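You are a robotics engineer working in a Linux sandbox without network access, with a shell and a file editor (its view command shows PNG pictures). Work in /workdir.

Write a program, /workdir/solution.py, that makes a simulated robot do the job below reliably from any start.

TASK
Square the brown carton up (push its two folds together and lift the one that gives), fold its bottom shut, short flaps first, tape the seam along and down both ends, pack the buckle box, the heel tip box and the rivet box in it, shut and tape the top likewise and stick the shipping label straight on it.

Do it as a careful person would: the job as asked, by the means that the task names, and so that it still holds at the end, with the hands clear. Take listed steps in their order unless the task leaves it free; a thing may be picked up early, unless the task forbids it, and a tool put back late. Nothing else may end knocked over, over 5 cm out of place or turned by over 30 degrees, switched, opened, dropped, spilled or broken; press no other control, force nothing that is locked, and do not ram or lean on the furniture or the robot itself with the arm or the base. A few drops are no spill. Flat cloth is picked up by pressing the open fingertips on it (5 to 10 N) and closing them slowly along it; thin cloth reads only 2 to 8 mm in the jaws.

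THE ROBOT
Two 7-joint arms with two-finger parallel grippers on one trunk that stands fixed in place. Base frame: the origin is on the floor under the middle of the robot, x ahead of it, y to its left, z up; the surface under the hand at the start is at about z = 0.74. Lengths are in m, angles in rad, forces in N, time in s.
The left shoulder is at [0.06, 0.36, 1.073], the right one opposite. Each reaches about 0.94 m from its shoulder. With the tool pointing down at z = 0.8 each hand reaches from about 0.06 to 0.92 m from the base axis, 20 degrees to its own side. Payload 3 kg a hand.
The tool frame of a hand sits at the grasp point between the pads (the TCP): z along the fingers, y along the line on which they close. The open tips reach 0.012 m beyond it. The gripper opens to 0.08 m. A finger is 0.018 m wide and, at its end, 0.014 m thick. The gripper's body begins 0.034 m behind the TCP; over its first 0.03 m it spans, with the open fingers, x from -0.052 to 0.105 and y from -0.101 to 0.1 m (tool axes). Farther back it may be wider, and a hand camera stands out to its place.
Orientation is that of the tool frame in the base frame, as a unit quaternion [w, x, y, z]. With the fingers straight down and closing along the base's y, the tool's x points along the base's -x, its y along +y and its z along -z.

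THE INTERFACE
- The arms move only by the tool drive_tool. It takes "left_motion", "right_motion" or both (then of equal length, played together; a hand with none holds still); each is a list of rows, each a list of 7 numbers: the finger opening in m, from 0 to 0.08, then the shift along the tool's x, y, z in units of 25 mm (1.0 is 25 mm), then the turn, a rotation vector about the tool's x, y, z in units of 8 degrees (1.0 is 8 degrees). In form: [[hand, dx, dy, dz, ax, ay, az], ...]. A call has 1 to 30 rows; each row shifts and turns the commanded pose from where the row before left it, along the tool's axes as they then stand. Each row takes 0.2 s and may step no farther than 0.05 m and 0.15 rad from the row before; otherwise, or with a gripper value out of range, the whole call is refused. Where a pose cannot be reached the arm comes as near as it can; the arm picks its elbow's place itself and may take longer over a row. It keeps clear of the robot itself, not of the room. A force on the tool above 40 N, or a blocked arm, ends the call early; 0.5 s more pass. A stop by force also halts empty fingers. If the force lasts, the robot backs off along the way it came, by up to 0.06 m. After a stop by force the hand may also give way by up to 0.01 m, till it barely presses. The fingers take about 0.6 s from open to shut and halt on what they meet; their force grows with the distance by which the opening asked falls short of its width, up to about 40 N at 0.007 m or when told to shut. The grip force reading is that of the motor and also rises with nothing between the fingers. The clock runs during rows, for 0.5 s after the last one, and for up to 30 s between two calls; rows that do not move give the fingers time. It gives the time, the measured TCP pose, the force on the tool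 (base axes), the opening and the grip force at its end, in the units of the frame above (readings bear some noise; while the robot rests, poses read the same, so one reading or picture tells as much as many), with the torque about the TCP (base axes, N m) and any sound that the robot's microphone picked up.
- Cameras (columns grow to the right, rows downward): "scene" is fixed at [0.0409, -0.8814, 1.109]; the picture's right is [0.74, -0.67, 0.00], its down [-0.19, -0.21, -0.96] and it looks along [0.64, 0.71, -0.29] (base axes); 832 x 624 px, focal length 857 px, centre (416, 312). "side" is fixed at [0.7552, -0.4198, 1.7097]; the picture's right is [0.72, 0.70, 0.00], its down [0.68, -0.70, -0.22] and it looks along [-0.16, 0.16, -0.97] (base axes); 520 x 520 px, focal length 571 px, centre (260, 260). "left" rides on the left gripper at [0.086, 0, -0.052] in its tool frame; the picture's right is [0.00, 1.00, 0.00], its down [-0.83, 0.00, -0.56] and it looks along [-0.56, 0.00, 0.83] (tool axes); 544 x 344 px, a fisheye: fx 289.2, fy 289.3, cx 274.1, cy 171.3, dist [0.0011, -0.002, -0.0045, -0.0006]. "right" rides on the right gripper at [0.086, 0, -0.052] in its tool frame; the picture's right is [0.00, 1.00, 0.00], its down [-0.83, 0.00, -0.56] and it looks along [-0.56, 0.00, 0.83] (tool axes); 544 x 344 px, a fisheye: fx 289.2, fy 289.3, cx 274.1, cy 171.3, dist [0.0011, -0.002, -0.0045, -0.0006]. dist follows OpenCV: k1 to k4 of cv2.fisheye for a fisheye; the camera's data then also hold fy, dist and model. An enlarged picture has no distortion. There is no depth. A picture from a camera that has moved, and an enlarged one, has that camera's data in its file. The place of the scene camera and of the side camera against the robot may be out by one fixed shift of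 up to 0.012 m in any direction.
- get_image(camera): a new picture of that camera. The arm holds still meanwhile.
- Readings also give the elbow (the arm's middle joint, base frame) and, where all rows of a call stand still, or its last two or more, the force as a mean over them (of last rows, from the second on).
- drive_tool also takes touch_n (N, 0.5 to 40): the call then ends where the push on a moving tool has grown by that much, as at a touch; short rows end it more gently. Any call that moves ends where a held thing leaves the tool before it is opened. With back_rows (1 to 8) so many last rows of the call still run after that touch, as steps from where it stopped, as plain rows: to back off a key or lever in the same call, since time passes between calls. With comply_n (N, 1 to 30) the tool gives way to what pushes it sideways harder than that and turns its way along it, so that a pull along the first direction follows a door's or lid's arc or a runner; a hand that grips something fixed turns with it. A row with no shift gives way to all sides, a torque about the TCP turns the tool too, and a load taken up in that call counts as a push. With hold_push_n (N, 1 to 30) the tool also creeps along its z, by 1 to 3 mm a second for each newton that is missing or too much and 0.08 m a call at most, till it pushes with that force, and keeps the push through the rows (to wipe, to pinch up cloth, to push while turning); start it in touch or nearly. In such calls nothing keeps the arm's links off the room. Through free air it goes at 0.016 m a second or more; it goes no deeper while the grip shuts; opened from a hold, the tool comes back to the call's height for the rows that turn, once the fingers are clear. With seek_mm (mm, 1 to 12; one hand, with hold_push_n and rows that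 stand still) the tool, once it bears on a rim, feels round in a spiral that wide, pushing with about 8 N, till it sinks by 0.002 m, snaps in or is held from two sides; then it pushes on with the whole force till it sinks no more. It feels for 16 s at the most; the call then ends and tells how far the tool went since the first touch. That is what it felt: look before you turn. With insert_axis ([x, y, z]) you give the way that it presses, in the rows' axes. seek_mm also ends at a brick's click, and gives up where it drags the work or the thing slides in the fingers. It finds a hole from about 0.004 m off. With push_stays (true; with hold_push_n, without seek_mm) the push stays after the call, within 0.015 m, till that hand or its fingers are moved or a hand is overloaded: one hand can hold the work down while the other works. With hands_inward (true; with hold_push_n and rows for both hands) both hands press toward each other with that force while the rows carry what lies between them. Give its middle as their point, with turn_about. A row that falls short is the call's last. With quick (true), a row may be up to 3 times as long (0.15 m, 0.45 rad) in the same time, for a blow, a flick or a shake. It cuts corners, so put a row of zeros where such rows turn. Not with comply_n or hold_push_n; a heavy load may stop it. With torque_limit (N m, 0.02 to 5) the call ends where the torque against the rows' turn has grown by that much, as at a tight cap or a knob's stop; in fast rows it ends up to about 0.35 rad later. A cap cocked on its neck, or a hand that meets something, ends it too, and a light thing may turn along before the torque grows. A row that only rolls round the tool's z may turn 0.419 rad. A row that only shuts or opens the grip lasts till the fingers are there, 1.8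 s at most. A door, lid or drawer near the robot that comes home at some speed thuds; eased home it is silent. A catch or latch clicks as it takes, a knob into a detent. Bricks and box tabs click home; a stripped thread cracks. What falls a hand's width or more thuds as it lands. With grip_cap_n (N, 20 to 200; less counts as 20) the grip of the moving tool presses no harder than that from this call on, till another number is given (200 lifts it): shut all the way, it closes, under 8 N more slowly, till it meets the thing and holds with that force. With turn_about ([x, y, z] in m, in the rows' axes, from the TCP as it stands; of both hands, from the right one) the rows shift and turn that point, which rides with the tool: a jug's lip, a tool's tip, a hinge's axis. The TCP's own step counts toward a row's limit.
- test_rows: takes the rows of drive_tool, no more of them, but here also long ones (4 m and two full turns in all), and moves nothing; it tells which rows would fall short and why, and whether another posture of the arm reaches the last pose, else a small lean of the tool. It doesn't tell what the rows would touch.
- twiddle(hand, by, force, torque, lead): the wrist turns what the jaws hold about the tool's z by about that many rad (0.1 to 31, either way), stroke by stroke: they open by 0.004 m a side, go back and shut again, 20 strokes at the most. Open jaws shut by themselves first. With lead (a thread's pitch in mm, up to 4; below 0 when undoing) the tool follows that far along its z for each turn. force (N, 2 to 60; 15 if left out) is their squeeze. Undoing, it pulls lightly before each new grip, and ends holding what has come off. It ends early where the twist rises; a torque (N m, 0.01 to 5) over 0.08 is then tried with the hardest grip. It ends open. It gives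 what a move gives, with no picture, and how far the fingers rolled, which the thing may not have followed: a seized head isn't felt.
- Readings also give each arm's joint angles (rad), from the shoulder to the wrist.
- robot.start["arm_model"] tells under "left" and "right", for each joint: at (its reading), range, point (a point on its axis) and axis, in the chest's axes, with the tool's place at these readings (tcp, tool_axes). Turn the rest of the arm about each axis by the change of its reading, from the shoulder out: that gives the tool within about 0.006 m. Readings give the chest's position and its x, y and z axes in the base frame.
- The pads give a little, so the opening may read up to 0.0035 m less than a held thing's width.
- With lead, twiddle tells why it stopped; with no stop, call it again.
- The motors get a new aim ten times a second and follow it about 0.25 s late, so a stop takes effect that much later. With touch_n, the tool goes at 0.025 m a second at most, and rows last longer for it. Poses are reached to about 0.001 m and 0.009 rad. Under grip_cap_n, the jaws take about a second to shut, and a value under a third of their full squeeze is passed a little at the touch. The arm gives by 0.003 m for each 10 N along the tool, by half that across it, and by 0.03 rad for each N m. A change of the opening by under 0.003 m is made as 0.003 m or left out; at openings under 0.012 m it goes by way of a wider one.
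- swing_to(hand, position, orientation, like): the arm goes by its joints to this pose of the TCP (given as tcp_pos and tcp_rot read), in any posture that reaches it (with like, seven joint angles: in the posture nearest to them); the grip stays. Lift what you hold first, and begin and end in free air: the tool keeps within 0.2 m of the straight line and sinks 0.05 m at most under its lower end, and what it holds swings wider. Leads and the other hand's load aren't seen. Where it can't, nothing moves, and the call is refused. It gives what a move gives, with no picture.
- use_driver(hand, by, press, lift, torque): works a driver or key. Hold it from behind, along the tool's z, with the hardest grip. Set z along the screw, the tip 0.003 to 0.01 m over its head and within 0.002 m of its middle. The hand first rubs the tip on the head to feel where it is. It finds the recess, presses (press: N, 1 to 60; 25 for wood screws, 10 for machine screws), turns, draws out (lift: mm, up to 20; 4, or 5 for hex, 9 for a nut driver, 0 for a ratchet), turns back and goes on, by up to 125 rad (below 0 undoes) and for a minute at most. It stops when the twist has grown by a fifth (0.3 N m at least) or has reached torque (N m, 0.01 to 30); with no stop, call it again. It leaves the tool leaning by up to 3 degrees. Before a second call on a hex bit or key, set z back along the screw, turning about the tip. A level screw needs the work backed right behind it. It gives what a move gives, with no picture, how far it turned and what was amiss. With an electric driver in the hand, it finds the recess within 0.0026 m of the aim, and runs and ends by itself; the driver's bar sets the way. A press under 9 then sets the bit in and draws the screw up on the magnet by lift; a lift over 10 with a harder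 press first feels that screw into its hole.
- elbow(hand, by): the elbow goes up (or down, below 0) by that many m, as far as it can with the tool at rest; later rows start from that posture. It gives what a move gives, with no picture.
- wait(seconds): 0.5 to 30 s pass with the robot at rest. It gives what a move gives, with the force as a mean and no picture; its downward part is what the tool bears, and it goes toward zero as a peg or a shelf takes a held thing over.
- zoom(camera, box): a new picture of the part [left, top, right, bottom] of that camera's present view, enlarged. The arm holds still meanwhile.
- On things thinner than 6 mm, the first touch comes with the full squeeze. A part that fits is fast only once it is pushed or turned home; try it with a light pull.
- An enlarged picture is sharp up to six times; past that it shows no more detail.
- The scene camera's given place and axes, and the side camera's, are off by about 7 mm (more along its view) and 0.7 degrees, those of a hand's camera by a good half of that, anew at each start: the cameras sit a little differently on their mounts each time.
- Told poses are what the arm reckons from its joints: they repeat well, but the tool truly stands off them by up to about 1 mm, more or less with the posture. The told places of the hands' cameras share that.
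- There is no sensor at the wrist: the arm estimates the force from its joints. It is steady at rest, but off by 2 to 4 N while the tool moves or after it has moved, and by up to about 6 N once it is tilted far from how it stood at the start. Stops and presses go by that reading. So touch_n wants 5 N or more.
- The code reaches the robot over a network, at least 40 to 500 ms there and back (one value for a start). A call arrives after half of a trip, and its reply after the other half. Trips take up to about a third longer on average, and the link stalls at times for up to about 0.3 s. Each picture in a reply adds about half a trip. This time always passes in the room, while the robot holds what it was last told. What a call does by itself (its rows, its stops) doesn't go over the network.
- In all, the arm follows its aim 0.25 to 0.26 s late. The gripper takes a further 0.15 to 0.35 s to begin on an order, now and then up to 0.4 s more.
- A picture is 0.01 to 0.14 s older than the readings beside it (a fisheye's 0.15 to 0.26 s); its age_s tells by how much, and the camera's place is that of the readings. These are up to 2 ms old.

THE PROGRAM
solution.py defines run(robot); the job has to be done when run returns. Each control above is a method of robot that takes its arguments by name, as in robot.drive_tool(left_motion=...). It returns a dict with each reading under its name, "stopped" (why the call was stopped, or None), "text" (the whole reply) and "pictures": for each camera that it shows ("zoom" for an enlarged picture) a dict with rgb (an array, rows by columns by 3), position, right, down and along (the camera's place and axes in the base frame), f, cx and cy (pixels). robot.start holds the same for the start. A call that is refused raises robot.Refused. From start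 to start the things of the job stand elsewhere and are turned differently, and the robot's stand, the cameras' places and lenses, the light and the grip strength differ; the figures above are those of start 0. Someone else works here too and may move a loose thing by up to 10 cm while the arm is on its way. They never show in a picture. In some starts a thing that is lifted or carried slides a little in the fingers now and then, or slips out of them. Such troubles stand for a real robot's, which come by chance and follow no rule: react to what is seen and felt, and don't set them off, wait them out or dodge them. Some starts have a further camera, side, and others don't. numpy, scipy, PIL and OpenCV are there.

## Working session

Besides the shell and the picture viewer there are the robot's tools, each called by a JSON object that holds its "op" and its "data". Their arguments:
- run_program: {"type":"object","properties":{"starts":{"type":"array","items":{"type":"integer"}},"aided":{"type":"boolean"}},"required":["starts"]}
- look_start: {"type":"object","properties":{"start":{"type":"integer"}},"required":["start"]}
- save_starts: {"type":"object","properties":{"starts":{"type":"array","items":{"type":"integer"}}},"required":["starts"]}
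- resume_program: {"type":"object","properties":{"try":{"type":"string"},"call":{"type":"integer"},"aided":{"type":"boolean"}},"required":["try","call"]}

Start 0 reads:
clock: 0.0
left_tcp_pos: [0.5507, 0.032, 1.0861]
left_tcp_rot: [0.0, -0.001, 1.0, 0.0]
left_contact_force: [0.0, 0.0, 0.0]
left_ft_torque: [0.0, 0.0, 0.0]
left_width: 0.0801
left_grasp_force: 0.0
left_joint angles: [0.464, 0.119, 0.133, 1.881, -0.017, 1.143, 0.602]
left_elbow: [0.1609, 0.2972, 1.3771]
right_tcp_pos: [0.4085, -0.3222, 1.0164]
right_tcp_rot: [-0.001, -0.003, 1.0, -0.002]
right_contact_force: [0.0, 0.0, 0.0]
right_ft_torque: [0.0, 0.0, 0.0]
right_width: 0.0801
right_grasp_force: 0.1
right_joint angles: [0.031, -0.553, 0.079, 2.758, 0.049, 0.935, 0.065]
right_elbow: [-0.0359, -0.3561, 1.3851]
chest position: [0.0, 0.0001, 1.0729]
chest axes: [[1.0, 0.0004, 0.0], [-0.0004, 1.0, 0.0], [0.0, 0.0, 1.0]]
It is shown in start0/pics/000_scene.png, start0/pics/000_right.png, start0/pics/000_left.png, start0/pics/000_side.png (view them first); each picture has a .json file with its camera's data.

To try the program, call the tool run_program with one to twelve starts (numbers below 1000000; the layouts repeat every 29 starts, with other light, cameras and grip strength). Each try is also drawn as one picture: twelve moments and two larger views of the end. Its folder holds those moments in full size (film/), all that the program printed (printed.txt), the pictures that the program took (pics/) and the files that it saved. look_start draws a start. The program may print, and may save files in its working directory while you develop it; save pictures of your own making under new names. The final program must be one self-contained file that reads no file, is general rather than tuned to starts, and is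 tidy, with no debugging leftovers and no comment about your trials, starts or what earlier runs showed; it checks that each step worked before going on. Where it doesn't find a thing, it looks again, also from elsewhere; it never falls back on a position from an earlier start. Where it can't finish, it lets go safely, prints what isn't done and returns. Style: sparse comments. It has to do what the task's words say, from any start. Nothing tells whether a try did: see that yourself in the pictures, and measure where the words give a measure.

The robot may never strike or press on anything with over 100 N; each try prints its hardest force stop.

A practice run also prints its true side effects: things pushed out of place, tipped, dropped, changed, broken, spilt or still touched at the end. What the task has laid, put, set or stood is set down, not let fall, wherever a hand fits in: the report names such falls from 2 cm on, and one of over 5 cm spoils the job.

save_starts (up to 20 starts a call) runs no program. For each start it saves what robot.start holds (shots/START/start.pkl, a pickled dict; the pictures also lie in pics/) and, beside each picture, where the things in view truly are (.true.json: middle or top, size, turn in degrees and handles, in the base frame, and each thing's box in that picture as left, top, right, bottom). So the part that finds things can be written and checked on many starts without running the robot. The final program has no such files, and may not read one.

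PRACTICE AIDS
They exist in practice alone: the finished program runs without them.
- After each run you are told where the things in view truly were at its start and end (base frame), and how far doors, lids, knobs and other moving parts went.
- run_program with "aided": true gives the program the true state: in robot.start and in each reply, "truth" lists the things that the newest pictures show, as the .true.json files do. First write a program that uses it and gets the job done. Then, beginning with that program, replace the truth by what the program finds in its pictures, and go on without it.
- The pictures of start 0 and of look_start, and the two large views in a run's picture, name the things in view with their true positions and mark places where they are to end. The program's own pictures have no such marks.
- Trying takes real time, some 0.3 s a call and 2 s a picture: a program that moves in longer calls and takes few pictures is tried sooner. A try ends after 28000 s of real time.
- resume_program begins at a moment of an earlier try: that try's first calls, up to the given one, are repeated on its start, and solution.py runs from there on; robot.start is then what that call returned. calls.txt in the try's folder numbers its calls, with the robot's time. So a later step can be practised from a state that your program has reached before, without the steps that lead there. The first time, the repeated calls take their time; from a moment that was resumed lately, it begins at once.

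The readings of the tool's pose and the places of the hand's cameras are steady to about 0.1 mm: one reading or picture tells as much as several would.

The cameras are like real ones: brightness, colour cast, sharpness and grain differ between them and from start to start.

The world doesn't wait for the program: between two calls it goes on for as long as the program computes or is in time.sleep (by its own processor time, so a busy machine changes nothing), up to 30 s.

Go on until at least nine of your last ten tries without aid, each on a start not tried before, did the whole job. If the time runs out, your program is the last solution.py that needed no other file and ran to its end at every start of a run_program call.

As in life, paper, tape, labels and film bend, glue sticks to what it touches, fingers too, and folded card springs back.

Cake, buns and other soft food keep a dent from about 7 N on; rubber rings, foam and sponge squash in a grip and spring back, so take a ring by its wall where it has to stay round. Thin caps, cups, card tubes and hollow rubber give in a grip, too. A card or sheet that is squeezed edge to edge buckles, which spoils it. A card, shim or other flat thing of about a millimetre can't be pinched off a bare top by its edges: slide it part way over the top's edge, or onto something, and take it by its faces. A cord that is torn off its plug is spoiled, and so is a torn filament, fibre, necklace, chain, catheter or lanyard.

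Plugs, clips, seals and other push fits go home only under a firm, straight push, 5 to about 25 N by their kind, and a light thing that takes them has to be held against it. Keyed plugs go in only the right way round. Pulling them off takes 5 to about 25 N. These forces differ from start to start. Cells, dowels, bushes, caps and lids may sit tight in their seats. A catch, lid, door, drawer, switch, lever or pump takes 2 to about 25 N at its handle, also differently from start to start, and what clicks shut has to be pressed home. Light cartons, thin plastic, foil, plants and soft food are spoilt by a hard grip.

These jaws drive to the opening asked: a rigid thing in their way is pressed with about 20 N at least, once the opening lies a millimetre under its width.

```bash
cd /workdir; ls -laR . | head -60; nproc; free -g; python3 -c "import sys; print(sys.version)"; pip list 2>/dev/null | head -50
```

```text
.:
total 16
drwxr-xr-x  4 agent agent 4096 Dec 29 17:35 .
drwxr-xr-x 22 root  root  4096 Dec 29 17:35 ..
drwxr-xr-x  2 agent agent 4096 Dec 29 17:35 pics
drwxr-xr-x  3 agent agent 4096 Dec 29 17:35 start0

./pics:
total 8
drwxr-xr-x 2 agent agent 4096 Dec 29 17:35 .
drwxr-xr-x 4 agent agent 4096 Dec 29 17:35 ..

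./start0:
total 12
drwxr-xr-x 3 agent agent 4096 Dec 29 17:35 .
drwxr-xr-x 4 agent agent 4096 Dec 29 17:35 ..
drwxr-xr-x 2 agent agent 4096 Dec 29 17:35 pics

./start0/pics:
total 1940
drwxr-xr-x 2 agent agent   4096 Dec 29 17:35 .
drwxr-xr-x 3 agent agent   4096 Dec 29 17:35 ..
-rw-r--r-- 1 agent agent    271 Jan  1  1970 000_left.json
-rw-r--r-- 1 agent agent 304855 Jan  1  1970 000_left.png
-rw-r--r-- 1 agent agent    273 Jan  1  1970 000_right.json
-rw-r--r-- 1 agent agent 293867 Jan  1  1970 000_right.png
-rw-r--r-- 1 agent agent    198 Jan  1  1970 000_scene.json
-rw-r--r-- 1 agent agent 864251 Jan  1  1970 000_scene.png
-rw-r--r-- 1 agent agent    198 Jan  1  1970 000_side.json
-rw-r--r-- 1 agent agent 493456 Jan  1  1970 000_side.png
2
               total        used        free      shared  buff/cache   available
Mem:               3           0           3           0           0           3
Swap:              0           0           0
3.13.15 (main, Aug  5 2026, 12:25:43) [GCC 15.3.0]
```

View /workdir/start0/pics/000_scene.png

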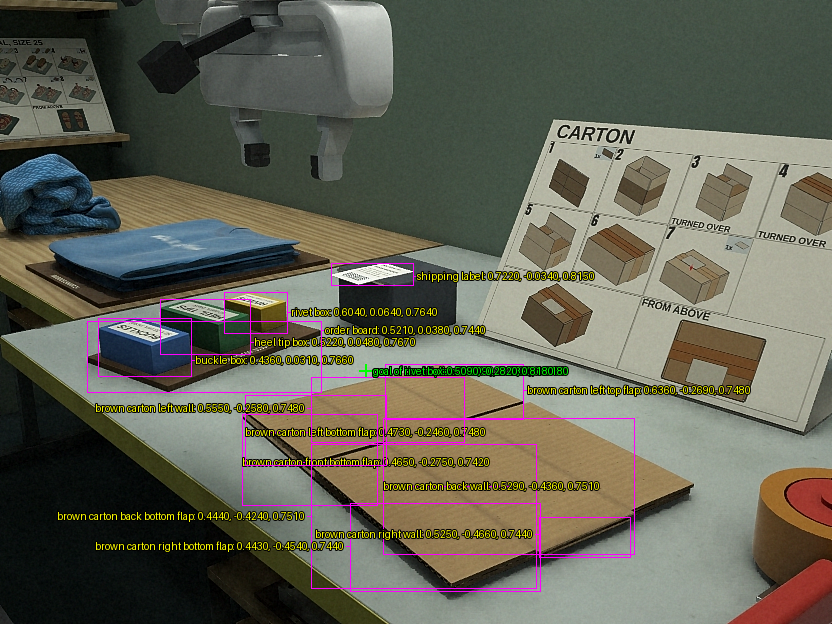

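View /workdir/start0/pics/000_side.png

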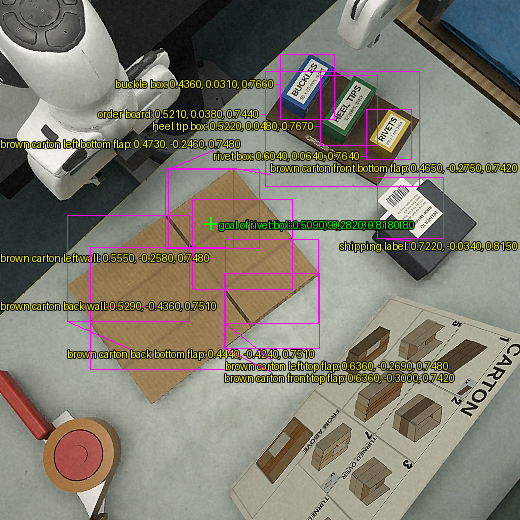

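View /workdir/start0/pics/000_left.png

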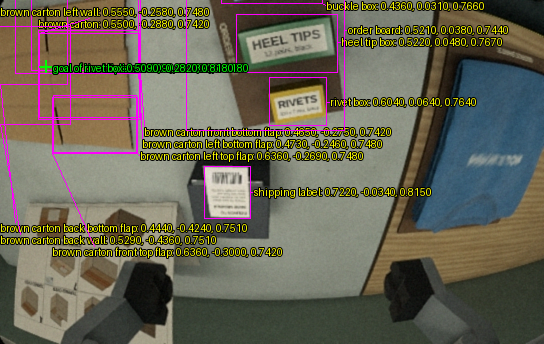

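View /workdir/start0/pics/000_right.png

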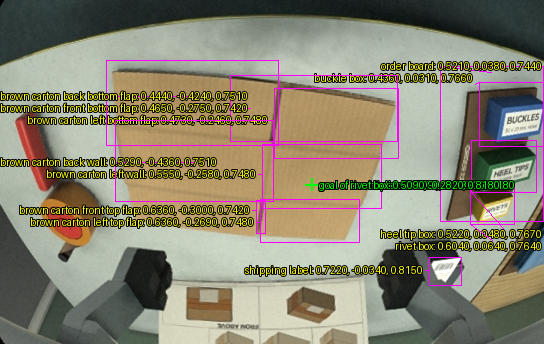

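{"op": "save_starts", "data": {"starts": [0,1,2,3,4,5,6,7,8,9,10,11,12,13,14,15,16,17,18,19]}}

```text
shots/0: start.pkl, pics/000_scene.true.json, pics/000_right.true.json, pics/000_left.true.json, pics/000_side.true.json
shots/1: start.pkl, pics/000_scene.true.json, pics/000_right.true.json, pics/000_left.true.json, pics/000_side.true.json
shots/2: start.pkl, pics/000_scene.true.json, pics/000_right.true.json, pics/000_left.true.json, pics/000_side.true.json
shots/3: start.pkl, pics/000_scene.true.json, pics/000_right.true.json, pics/000_left.true.json, pics/000_side.true.json
shots/4: start.pkl, pics/000_scene.true.json, pics/000_right.true.json, pics/000_left.true.json, pics/000_side.true.json
shots/5: start.pkl, pics/000_scene.true.json, pics/000_right.true.json, pics/000_left.true.json, pics/000_side.true.json
shots/6: start.pkl, pics/000_scene.true.json, pics/000_right.true.json, pics/000_left.true.json, pics/000_side.true.json
shots/7: start.pkl, pics/000_scene.true.json, pics/000_right.true.json, pics/000_left.true.json, pics/000_side.true.json
shots/8: start.pkl, pics/000_scene.true.json, pics/000_right.true.json, pics/000_left.true.json, pics/000_side.true.json
shots/9: start.pkl, pics/000_scene.true.json, pics/000_right.true.json, pics/000_left.true.json, pics/000_side.true.json
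shots/10: start.pkl, pics/000_scene.true.json, pics/000_right.true.json, pics/000_left.true.json, pics/000_side.true.json
shots/11: start.pkl, pics/000_scene.true.json, pics/000_right.true.json, pics/000_left.true.json, pics/000_side.true.json
shots/12: start.pkl, pics/000_scene.true.json, pics/000_right.true.json, pics/000_left.true.json, pics/000_side.true.json
shots/13: start.pkl, pics/000_scene.true.json, pics/000_right.true.json, pics/000_left.true.json, pics/000_side.true.json
shots/14: start.pkl, pics/000_scene.true.json, pics/000_right.true.json, pics/000_left.true.json, pics/000_side.true.json
shots/15: start.pkl, pics/000_scene.true.json, pics/000_right.true.json, pics/000_left.true.json, pics/000_side.true.json
shots/16: start.pkl, pics/000_scene.true.json, pics/000_right.true.json, pics/000_left.true.json, pics/000_side.true.json
shots/17: start.pkl, pics/000_scene.true.json, pics/000_right.true.json, pics/000_left.true.json, pics/000_side.true.json
shots/18: start.pkl, pics/000_scene.true.json, pics/000_right.true.json, pics/000_left.true.json, pics/000_side.true.json
shots/19: start.pkl, pics/000_scene.true.json, pics/000_right.true.json, pics/000_left.true.json, pics/000_side.true.json
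```

```bash
cd /workdir; cat start0/pics/*.json; python3 -c "
import numpy, scipy, cv2, PIL; print(numpy.__version__, scipy.__version__, cv2.__version__, PIL.__version__)"; python3 -c "import matplotlib" ; python3 -c "import mujoco"; df -h /workdir
```

```text
{"position": [0.4648, 0.0316, 1.1378], "right": [0.0001, 1.0, -0.0019], "down": [0.8274, 0.001, 0.5617], "along": [0.5617, -0.0017, -0.8274], "f": 289.2, "cx": 274.1, "cy": 171.3, "fy": 289.3, "dist": [0.0011, -0.002, -0.0045, -0.0006], "model": "fisheye", "age_s": 0.21}{"position": [0.3209, -0.3225, 1.0684], "right": [-0.004, 1.0, -0.0048], "down": [0.8277, 0.006, 0.5612], "along": [0.5612, -0.0017, -0.8277], "f": 289.2, "cx": 274.1, "cy": 171.3, "fy": 289.3, "dist": [0.0011, -0.002, -0.0045, -0.0006], "model": "fisheye", "age_s": 0.162}{"position": [0.0409, -0.8814, 1.109], "right": [0.7429, -0.6694, 0.0], "down": [-0.1926, -0.2137, -0.9577], "along": [0.6411, 0.7115, -0.2877], "f": 857.2, "cx": 416.0, "cy": 312.0, "age_s": 0.022}{"position": [0.7552, -0.4198, 1.7097], "right": [0.7188, 0.6952, 0.0], "down": [0.6774, -0.7004, -0.2249], "along": [-0.1563, 0.1616, -0.9744], "f": 570.7, "cx": 260.0, "cy": 260.0, "age_s": 0.044}2.3.5 1.16.1 4.12.0 12.3.0
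Filesystem      Size  Used Avail Use% Mounted on
/dev/vda        252G  1.5G   80G   2% /Traceback (most recent call last):
  File "<string>", line 1, in <module>
    import matplotlib
ModuleNotFoundError: No module named 'matplotlib'
```

{"op": "save_starts", "data": {"starts": [20,21,22,23,24,25,26,27,28,29,30,31]}}

```text
shots/20: start.pkl, pics/000_scene.true.json, pics/000_right.true.json, pics/000_left.true.json, pics/000_side.true.json
shots/21: start.pkl, pics/000_scene.true.json, pics/000_right.true.json, pics/000_left.true.json, pics/000_side.true.json
shots/22: start.pkl, pics/000_scene.true.json, pics/000_right.true.json, pics/000_left.true.json, pics/000_side.true.json
shots/23: start.pkl, pics/000_scene.true.json, pics/000_right.true.json, pics/000_left.true.json, pics/000_side.true.json
shots/24: start.pkl, pics/000_scene.true.json, pics/000_right.true.json, pics/000_left.true.json, pics/000_side.true.json
shots/25: start.pkl, pics/000_scene.true.json, pics/000_right.true.json, pics/000_left.true.json, pics/000_side.true.json
shots/26: start.pkl, pics/000_scene.true.json, pics/000_right.true.json, pics/000_left.true.json, pics/000_side.true.json
shots/27: start.pkl, pics/000_scene.true.json, pics/000_right.true.json, pics/000_left.true.json, pics/000_side.true.json
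shots/28: start.pkl, pics/000_scene.true.json, pics/000_right.true.json, pics/000_left.true.json, pics/000_side.true.json
shots/29: start.pkl, pics/000_scene.true.json, pics/000_right.true.json, pics/000_left.true.json, pics/000_side.true.json
shots/30: start.pkl, pics/000_scene.true.json, pics/000_right.true.json, pics/000_left.true.json, pics/000_side.true.json
shots/31: start.pkl, pics/000_scene.true.json, pics/000_right.true.json, pics/000_left.true.json, pics/000_side.true.json
```

```bash
cd /workdir; ls shots/0 shots/0/pics; cat shots/0/pics/000_side.true.json; echo; python3 -c "
import pickle
d=pickle.load(open('shots/0/start.pkl','rb'))
for k,v in d.items():
    if k=='pictures':
        for c,p in v.items(): print(c,{a:(b.shape if a=='rgb' else b) for a,b in p.items()})
    else: print(k,':',v)
"
```

```text
shots/0:
pics
start.pkl

shots/0/pics:
000_left.json
000_left.png
000_left.true.json
000_right.json
000_right.png
000_right.true.json
000_scene.json
000_scene.png
000_scene.true.json
000_side.json
000_side.png
000_side.true.json
{"time_s": 0.0, "things": [{"name": "brown carton", "centre": [0.55, -0.288, 0.742], "size": [0.21, 0.096, 0.004], "yaw": -98.0, "tilt": 0, "foot_top_z": [0.74, 0.743]}, {"name": "buckle box", "centre": [0.436, 0.031, 0.766], "size": [0.1, 0.052, 0.036], "yaw": 101.0, "tilt": 0, "foot_top_z": [0.748, 0.784], "box": [280, 54, 334, 119]}, {"name": "brown carton inside", "top": [0.509, -0.282, 0.818], "size": [0.198, 0.138], "yaw": -98.0}, {"name": "heel tip box", "centre": [0.522, 0.048, 0.767], "size": [0.11, 0.048, 0.038], "yaw": 101.0, "tilt": 0, "foot_top_z": [0.748, 0.786], "box": [320, 75, 377, 145]}, {"name": "rivet box", "centre": [0.604, 0.064, 0.764], "size": [0.07, 0.045, 0.032], "yaw": 101.0, "tilt": 0, "foot_top_z": [0.748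, 0.78], "box": [366, 109, 411, 159]}, {"name": "shipping label", "centre": [0.722, -0.034, 0.815], "size": [0.06, 0.09, 0.0], "yaw": -91.0, "tilt": 0, "foot_top_z": [0.814, 0.816], "box": [377, 177, 443, 238]}, {"name": "brown carton front bottom flap", "centre": [0.465, -0.275, 0.742], "handles": [[0.44, -0.238, 0.742]], "moves": "turns", "axis": [0.14, 0.99, 0.0], "pivot": [0.503, -0.281, 0.742], "now": 0.0, "shut_open": [90.0, 0.0], "box": [165, 168, 233, 248]}, {"name": "brown carton left bottom flap", "centre": [0.473, -0.246, 0.748], "handles": [[0.44, -0.266, 0.749]], "moves": "turns", "axis": [-0.14, -0.99, 0.03], "pivot": [0.511, -0.252, 0.748], "now": 0.0, "shut_open": [90.0, 0.0], "box": [168, 169, 259, 248]}, {"name": "brown carton back bottom flap", "centre": [0.444, -0.424, 0.751], "handles": [[0.409, -0.453, 0.751]], "moves": "turns", "axis": [-0.14, -0.99, 0.0], "pivot": [0.482, -0.429, 0.751], "now": 0.0, "shut_open": [90.0, 0.0], "box": [67, 215, 189, 321]}, {"name": "brown carton right bottom flap", "centre": [0.443, -0.454, 0.744], "handles": [[0.417, -0.426, 0.744]], "moves": "turns", "axis": [0.14, 0.99, -0.03], "pivot": [0.481, -0.46, 0.744], "now": -0.0, "shut_open": [90.0, 0.0]}, {"name": "brown carton left wall", "centre": [0.555, -0.258, 0.748], "moves": "turns", "axis": [-0.99, 0.14, 0.0], "pivot": [0.544, -0.332, 0.749], "now": 2.0, "shut_open": [90.0, 0.0], "box": [192, 199, 292, 289]}, {"name": "brown carton back wall", "centre": [0.529, -0.436, 0.751], "moves": "turns", "axis": [-0.99, 0.14, 0.0], "pivot": [0.514, -0.54, 0.749], "now": 178.0, "shut_open": [90.0, 0.0], "box": [90, 247, 225, 369]}, {"name": "brown carton right wall", "centre": [0.525, -0.466, 0.744], "moves": "turns", "axis": [-0.99, 0.14, 0.0], "pivot": [0.535, -0.392, 0.743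], "now": 2.0, "shut_open": [90.0, 0.0]}, {"name": "order board", "centre": [0.521, 0.038, 0.744], "size": [0.24, 0.15, 0.008], "yaw": 11.0, "tilt": 0, "foot_top_z": [0.74, 0.748], "box": [265, 71, 419, 186]}, {"name": "brown carton left top flap", "centre": [0.636, -0.269, 0.748], "handles": [[0.666, -0.274, 0.748]], "moves": "turns", "axis": [0.14, 0.99, -0.03], "pivot": [0.598, -0.264, 0.748], "now": 0.0, "shut_open": [90.0, 0.0], "box": [225, 239, 318, 323]}, {"name": "brown carton front top flap", "centre": [0.636, -0.3, 0.742], "handles": [[0.665, -0.304, 0.742]], "moves": "turns", "axis": [-0.14, -0.99, 0.0], "pivot": [0.598, -0.294, 0.742], "now": 0.0, "shut_open": [90.0, 0.0], "box": [224, 273, 319, 348]}]}
stopped : None
text : clock: 0.0
left_tcp_pos: [0.5507, 0.032, 1.0861]
left_tcp_rot: [0.0, -0.001, 1.0, 0.0]
left_contact_force: [0.0, 0.0, 0.0]
left_ft_torque: [0.0, 0.0, 0.0]
left_width: 0.0801
left_grasp_force: 0.0
left_joint angles: [0.464, 0.119, 0.133, 1.881, -0.017, 1.143, 0.602]
left_elbow: [0.1609, 0.2972, 1.3771]
right_tcp_pos: [0.4085, -0.3222, 1.0164]
right_tcp_rot: [-0.001, -0.003, 1.0, -0.002]
right_contact_force: [0.0, 0.0, 0.0]
right_ft_torque: [0.0, 0.0, 0.0]
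right_width: 0.0801
right_grasp_force: 0.1
right_joint angles: [0.031, -0.553, 0.079, 2.758, 0.049, 0.935, 0.065]
right_elbow: [-0.0359, -0.3561, 1.3851]
chest position: [0.0, 0.0001, 1.0729]
chest axes: [[1.0, 0.0004, 0.0], [-0.0004, 1.0, 0.0], [0.0, 0.0, 1.0]]
clock : 0.0
left_tcp_pos : [0.5507, 0.032, 1.0861]
left_tcp_rot : [0.0, -0.001, 1.0, 0.0]
left_contact_force : [0.0, 0.0, 0.0]
left_ft_torque : [0.0, 0.0, 0.0]
left_width : 0.0801
left_grasp_force : 0.0
left_joint angles : [0.464, 0.119, 0.133, 1.881, -0.017, 1.143, 0.602]
left_elbow : [0.1609, 0.2972, 1.3771]
right_tcp_pos : [0.4085, -0.3222, 1.0164]
right_tcp_rot : [-0.001, -0.003, 1.0, -0.002]
right_contact_force : [0.0, 0.0, 0.0]
right_ft_torque : [0.0, 0.0, 0.0]
right_width : 0.0801
right_grasp_force : 0.1
right_joint angles : [0.031, -0.553, 0.079, 2.758, 0.049, 0.935, 0.065]
right_elbow : [-0.0359, -0.3561, 1.3851]
chest position : [0.0, 0.0001, 1.0729]
chest axes : [[1.0, 0.0004, 0.0], [-0.0004, 1.0, 0.0], [0.0, 0.0, 1.0]]
scene {'position': array([ 0.0409, -0.8814,  1.109 ]), 'right': array([ 0.7429, -0.6694,  0.    ]), 'down': array([-0.1926, -0.2137, -0.9577]), 'along': array([ 0.6411,  0.7115, -0.2877]), 'f': 857.2, 'cx': 416.0, 'cy': 312.0, 'age_s': 0.022, 'rgb': (624, 832, 3)}
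right {'position': array([ 0.3209, -0.3225,  1.0684]), 'right': array([-0.004 ,  1.    , -0.0048]), 'down': array([0.8277, 0.006 , 0.5612]), 'along': array([ 0.5612, -0.0017, -0.8277]), 'f': 289.2, 'cx': 274.1, 'cy': 171.3, 'fy': 289.3, 'dist': array([ 0.0011, -0.002 , -0.0045, -0.0006]), 'model': 'fisheye', 'age_s': 0.162, 'rgb': (344, 544, 3)}
left {'position': array([0.4648, 0.0316, 1.1378]), 'right': array([ 1.0e-04,  1.0e+00, -1.9e-03]), 'down': array([0.8274, 0.001 , 0.5617]), 'along': array([ 0.5617, -0.0017, -0.8274]), 'f': 289.2, 'cx': 274.1, 'cy': 171.3, 'fy': 289.3, 'dist': array([ 0.0011, -0.002 , -0.0045, -0.0006]), 'model': 'fisheye', 'age_s': 0.21, 'rgb': (344, 544, 3)}
side {'position': array([ 0.7552, -0.4198,  1.7097]), 'right': array([0.7188, 0.6952, 0.    ]), 'down': array([ 0.6774, -0.7004, -0.2249]), 'along': array([-0.1563,  0.1616, -0.9744]), 'f': 570.7, 'cx': 260.0, 'cy': 260.0, 'age_s': 0.044, 'rgb': (520, 520, 3)}
arm_model : {'left': {'at': [0.46338, 0.11798, 0.13177, 1.88146, -0.01693, 1.14371, 0.60179], 'range': [[-2.86234, 2.86234], [-1.72788, 1.72788], [-2.86234, 2.86234], [0.10472, 3.03687], [-2.86234, 2.86234], [-0.57596, 3.12414], [-3.64774, 2.07694]], 'point': [[0.06, 0.36, 0.0], [0.06, 0.36, 0.0], [0.0933, 0.3434, 0.3138], [0.1611, 0.2974, 0.3042], [0.4782, 0.0815, 0.22], [0.4782, 0.0815, 0.22], [0.5507, 0.0317, 0.113]], 'axis': [[0.0, 0.0, -1.0], [0.447, 0.8945, 0.0], [-0.1053, 0.0526, -0.993], [0.5599, 0.8284, -0.0155], [-0.7503, 0.5148, 0.4146], [0.5657, 0.8246, 0.0], [0.0004, -0.0002, 1.0]], 'slides': [False, False, False, False, False, False, False], 'tcp': [0.5507, 0.0317, 0.013], 'tool_axes': [[-1.0, -0.0005, 0.0004], [-0.0005, 1.0, 0.0003], [-0.0004, 0.0002, -1.0]]}, 'right': {'at': [0.03089, -0.55275, 0.07941, 2.75849, 0.04852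, 0.93619, 0.06493], 'range': [[-2.86234, 2.86234], [-1.72788, 1.72788], [-2.86234, 2.86234], [0.10472, 3.03687], [-2.86234, 2.86234], [-0.57596, 3.12414], [-3.64774, 2.07694]], 'point': [[0.06, -0.36, 0.0], [0.06, -0.36, 0.0], [-0.1058, -0.3651, 0.2689], [-0.0361, -0.3564, 0.3121], [0.3207, -0.3279, 0.1504], [0.3207, -0.3279, 0.1504], [0.4084, -0.3221, 0.0433]], 'axis': [[0.0, 0.0, 1.0], [-0.0309, 0.9995, 0.0], [-0.5248, -0.0162, 0.8511], [-0.0982, 0.9943, -0.0416], [0.8028, 0.0544, -0.5937], [-0.0696, 0.9976, -0.0026], [-0.001, -0.0027, -1.0]], 'slides': [False, False, False, False, False, False, False], 'tcp': [0.4083, -0.3224, -0.0567], 'tool_axes': [[-1.0, -0.0047, 0.001], [-0.0047, 1.0, -0.0027], [-0.001, -0.0027, -1.0]]}}
```

```bash
cd /workdir; mkdir -p tools v; cat > tools/mont.py <<'E'
import sys
from PIL import Image, ImageDraw
def mont(files,out,cols,w=None,labels=None):
    ims=[Image.open(f).convert('RGB') if isinstance(f,str) else Image.fromarray(f) for f in files]
    if w: ims=[i.resize((w,int(i.height*w/i.width)),Image.LANCZOS) for i in ims]
    W=max(i.width for i in ims);H=max(i.height for i in ims)
    rows=(len(ims)+cols-1)//cols
    M=Image.new('RGB',(W*cols,H*rows))
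    d=ImageDraw.Draw(M)
    for k,i in enumerate(ims):
        M.paste(i,((k%cols)*W,(k//cols)*H))
        t=labels[k] if labels else (files[k][-28:] if isinstance(files[k],str) else str(k))
        d.rectangle([(k%cols)*W,(k//cols)*H,(k%cols)*W+6*len(t)+4,(k//cols)*H+12],fill='black')
        d.text(((k%cols)*W+2,(k//cols)*H),t,fill='yellow')
    M.save(out)
if __name__=='__main__':
    mont(sys.argv[4:],sys.argv[1],int(sys.argv[2]),int(sys.argv[3]))
E
python3 tools/mont.py v/m.png 4 480 $(for i in 0 1 2 3 4 5 6 7 8 9 10 11 12 13 14 15; do echo shots/$i/pics/000_scene.png; done)
python3 tools/mont.py v/m2.png 4 480 $(for i in 0 1 2 3 4 5 6 7 8 9 10 11 12 13 14 15; do echo shots/$i/pics/000_right.png; done)
python3 - <<'E'
import json,glob,pickle
for s in range(32):
    T={}
    for f in glob.glob(f'/workdir/shots/{s}/pics/*.true.json'):
        for t in json.load(open(f))['things']: T[t['name']]=t
    d=pickle.load(open(f'/workdir/shots/{s}/start.pkl','rb'))
    print(s,list(d['pictures']),d['left_tcp_pos'],d['right_tcp_pos'], d['chest position'])
    for n,t in T.items():
        if 'flap' in n or 'wall' in n: continue
        print('   ',n,t.get('centre',t.get('top')),t['size'],t['yaw'])
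    if s>6: break
E
```

```text
0 ['scene', 'right', 'left', 'side'] [0.5507, 0.032, 1.0861] [0.4085, -0.3222, 1.0164] [0.0, 0.0001, 1.0729]
    brown carton [0.55, -0.288, 0.742] [0.21, 0.096, 0.004] -98.0
    buckle box [0.436, 0.031, 0.766] [0.1, 0.052, 0.036] 101.0
    brown carton inside [0.509, -0.282, 0.818] [0.198, 0.138] -98.0
    heel tip box [0.522, 0.048, 0.767] [0.11, 0.048, 0.038] 101.0
    rivet box [0.604, 0.064, 0.764] [0.07, 0.045, 0.032] 101.0
    shipping label [0.722, -0.034, 0.815] [0.06, 0.09, 0.0] -91.0
    order board [0.521, 0.038, 0.744] [0.24, 0.15, 0.008] 11.0
1 ['scene', 'right', 'left', 'side'] [0.5642, 0.1399, 1.0025] [0.5495, -0.2881, 1.0801] [0.0001, 0.0, 1.073]
    brown carton [0.535, -0.223, 0.742] [0.21, 0.096, 0.004] -100.0
    buckle box [0.441, -0.003, 0.766] [0.1, 0.052, 0.036] 143.0
    brown carton inside [0.493, -0.216, 0.818] [0.198, 0.138] -100.0
    heel tip box [0.494, 0.066, 0.767] [0.11, 0.048, 0.038] 143.0
    rivet box [0.545, 0.133, 0.764] [0.07, 0.045, 0.032] 143.0
    shipping label [0.678, 0.031, 0.815] [0.06, 0.09, 0.0] -88.0
    order board [0.5, 0.058, 0.744] [0.24, 0.15, 0.008] 53.0
    label feeder [0.716, 0.032, 0.777] [0.12, 0.118, 0.075] -88.0
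2 ['scene', 'right', 'left', 'side'] [0.4807, 0.0659, 1.0042] [0.4498, -0.4105, 1.0798] [0.0001, -0.0, 1.073]
    brown carton [0.618, -0.352, 0.742] [0.21, 0.096, 0.004] -131.0
    buckle box [0.56, -0.074, 0.766] [0.1, 0.052, 0.036] -154.0
    brown carton inside [0.587, -0.325, 0.818] [0.198, 0.138] -131.0
    heel tip box [0.521, 0.005, 0.767] [0.11, 0.048, 0.038] -154.0
    rivet box [0.484, 0.08, 0.764] [0.07, 0.045, 0.032] -154.0
    shipping label [0.731, -0.064, 0.815] [0.06, 0.09, 0.0] -76.0
    order board [0.531, 0.006, 0.744] [0.24, 0.15, 0.008] 116.0
    label feeder [0.768, -0.055, 0.777] [0.12, 0.118, 0.075] -76.0
3 ['scene', 'right', 'left', 'side'] [0.4057, 0.0636, 1.0755] [0.4483, -0.3046, 0.9958] [-0.0, -0.0, 1.073]
    brown carton [0.605, -0.227, 0.742] [0.21, 0.096, 0.004] -106.0
    buckle box [0.603, 0.116, 0.766] [0.1, 0.052, 0.036] -35.0
    brown carton inside [0.565, -0.216, 0.818] [0.198, 0.138] -106.0
    heel tip box [0.552, 0.044, 0.767] [0.11, 0.048, 0.038] -35.0
    rivet box [0.504, -0.025, 0.764] [0.07, 0.045, 0.032] -35.0
    shipping label [0.728, -0.001, 0.815] [0.06, 0.09, 0.0] -101.0
    order board [0.546, 0.052, 0.744] [0.24, 0.15, 0.008] -125.0
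4 ['scene', 'right', 'left', 'side'] [0.5332, 0.1517, 1.0568] [0.4625, -0.2829, 1.0314] [-0.0002, 0.0, 1.0729]
    brown carton [0.5, -0.195, 0.742] [0.21, 0.096, 0.004] -84.0
    buckle box [0.425, 0.217, 0.766] [0.1, 0.052, 0.036] 27.0
    brown carton inside [0.458, -0.199, 0.818] [0.198, 0.138] -84.0
    heel tip box [0.464, 0.138, 0.767] [0.11, 0.048, 0.038] 27.0
    rivet box [0.502, 0.064, 0.764] [0.07, 0.045, 0.032] 27.0
    shipping label [0.634, 0.051, 0.815] [0.06, 0.09, 0.0] -84.0
    order board [0.454, 0.137, 0.744] [0.24, 0.15, 0.008] -63.0
    label feeder [0.671, 0.056, 0.777] [0.12, 0.118, 0.075] -84.0
5 ['scene', 'right', 'left', 'side'] [0.6053, 0.1917, 1.0438] [0.6111, -0.2556, 1.0008] [-0.0, 0.0001, 1.0729]
    brown carton [0.56, -0.158, 0.742] [0.21, 0.096, 0.004] -97.0
    buckle box [0.579, 0.123, 0.766] [0.1, 0.052, 0.036] -172.0
    brown carton inside [0.518, -0.153, 0.818] [0.198, 0.138] -97.0
    heel tip box [0.567, 0.21, 0.767] [0.11, 0.048, 0.038] -172.0
    rivet box [0.556, 0.294, 0.764] [0.07, 0.045, 0.032] -172.0
    shipping label [0.728, 0.115, 0.815] [0.06, 0.09, 0.0] -101.0
    order board [0.577, 0.209, 0.744] [0.24, 0.15, 0.008] 98.0
    label feeder [0.765, 0.108, 0.777] [0.12, 0.118, 0.075] -101.0
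6 ['scene', 'right', 'left', 'side'] [0.5283, 0.1449, 1.0066] [0.4411, -0.2706, 1.0274] [0.0001, -0.0, 1.0731]
    brown carton [0.592, -0.236, 0.742] [0.21, 0.096, 0.004] -72.0
    buckle box [0.472, 0.104, 0.766] [0.1, 0.052, 0.036] 123.0
    brown carton inside [0.552, -0.249, 0.818] [0.198, 0.138] -72.0
    heel tip box [0.546, 0.152, 0.767] [0.11, 0.048, 0.038] 123.0
    rivet box [0.616, 0.198, 0.764] [0.07, 0.045, 0.032] 123.0
    shipping label [0.743, 0.025, 0.815] [0.06, 0.09, 0.0] -97.0
    order board [0.549, 0.142, 0.744] [0.24, 0.15, 0.008] 33.0
    label feeder [0.781, 0.02, 0.777] [0.12, 0.118, 0.075] -97.0
7 ['scene', 'right', 'left', 'side'] [0.4342, 0.301, 1.0295] [0.594, -0.1728, 0.9895] [0.0002, -0.0, 1.073]
    brown carton [0.536, -0.047, 0.742] [0.21, 0.096, 0.004] -70.0
    buckle box [0.615, 0.273, 0.766] [0.1, 0.052, 0.036] -90.0
    brown carton inside [0.496, -0.062, 0.818] [0.198, 0.138] -70.0
    heel tip box [0.527, 0.274, 0.767] [0.11, 0.048, 0.038] -90.0
    rivet box [0.443, 0.274, 0.764] [0.07, 0.045, 0.032] -90.0
    shipping label [0.705, 0.144, 0.815] [0.06, 0.09, 0.0] -83.0
    order board [0.53, 0.284, 0.744] [0.24, 0.15, 0.008] 180.0
```

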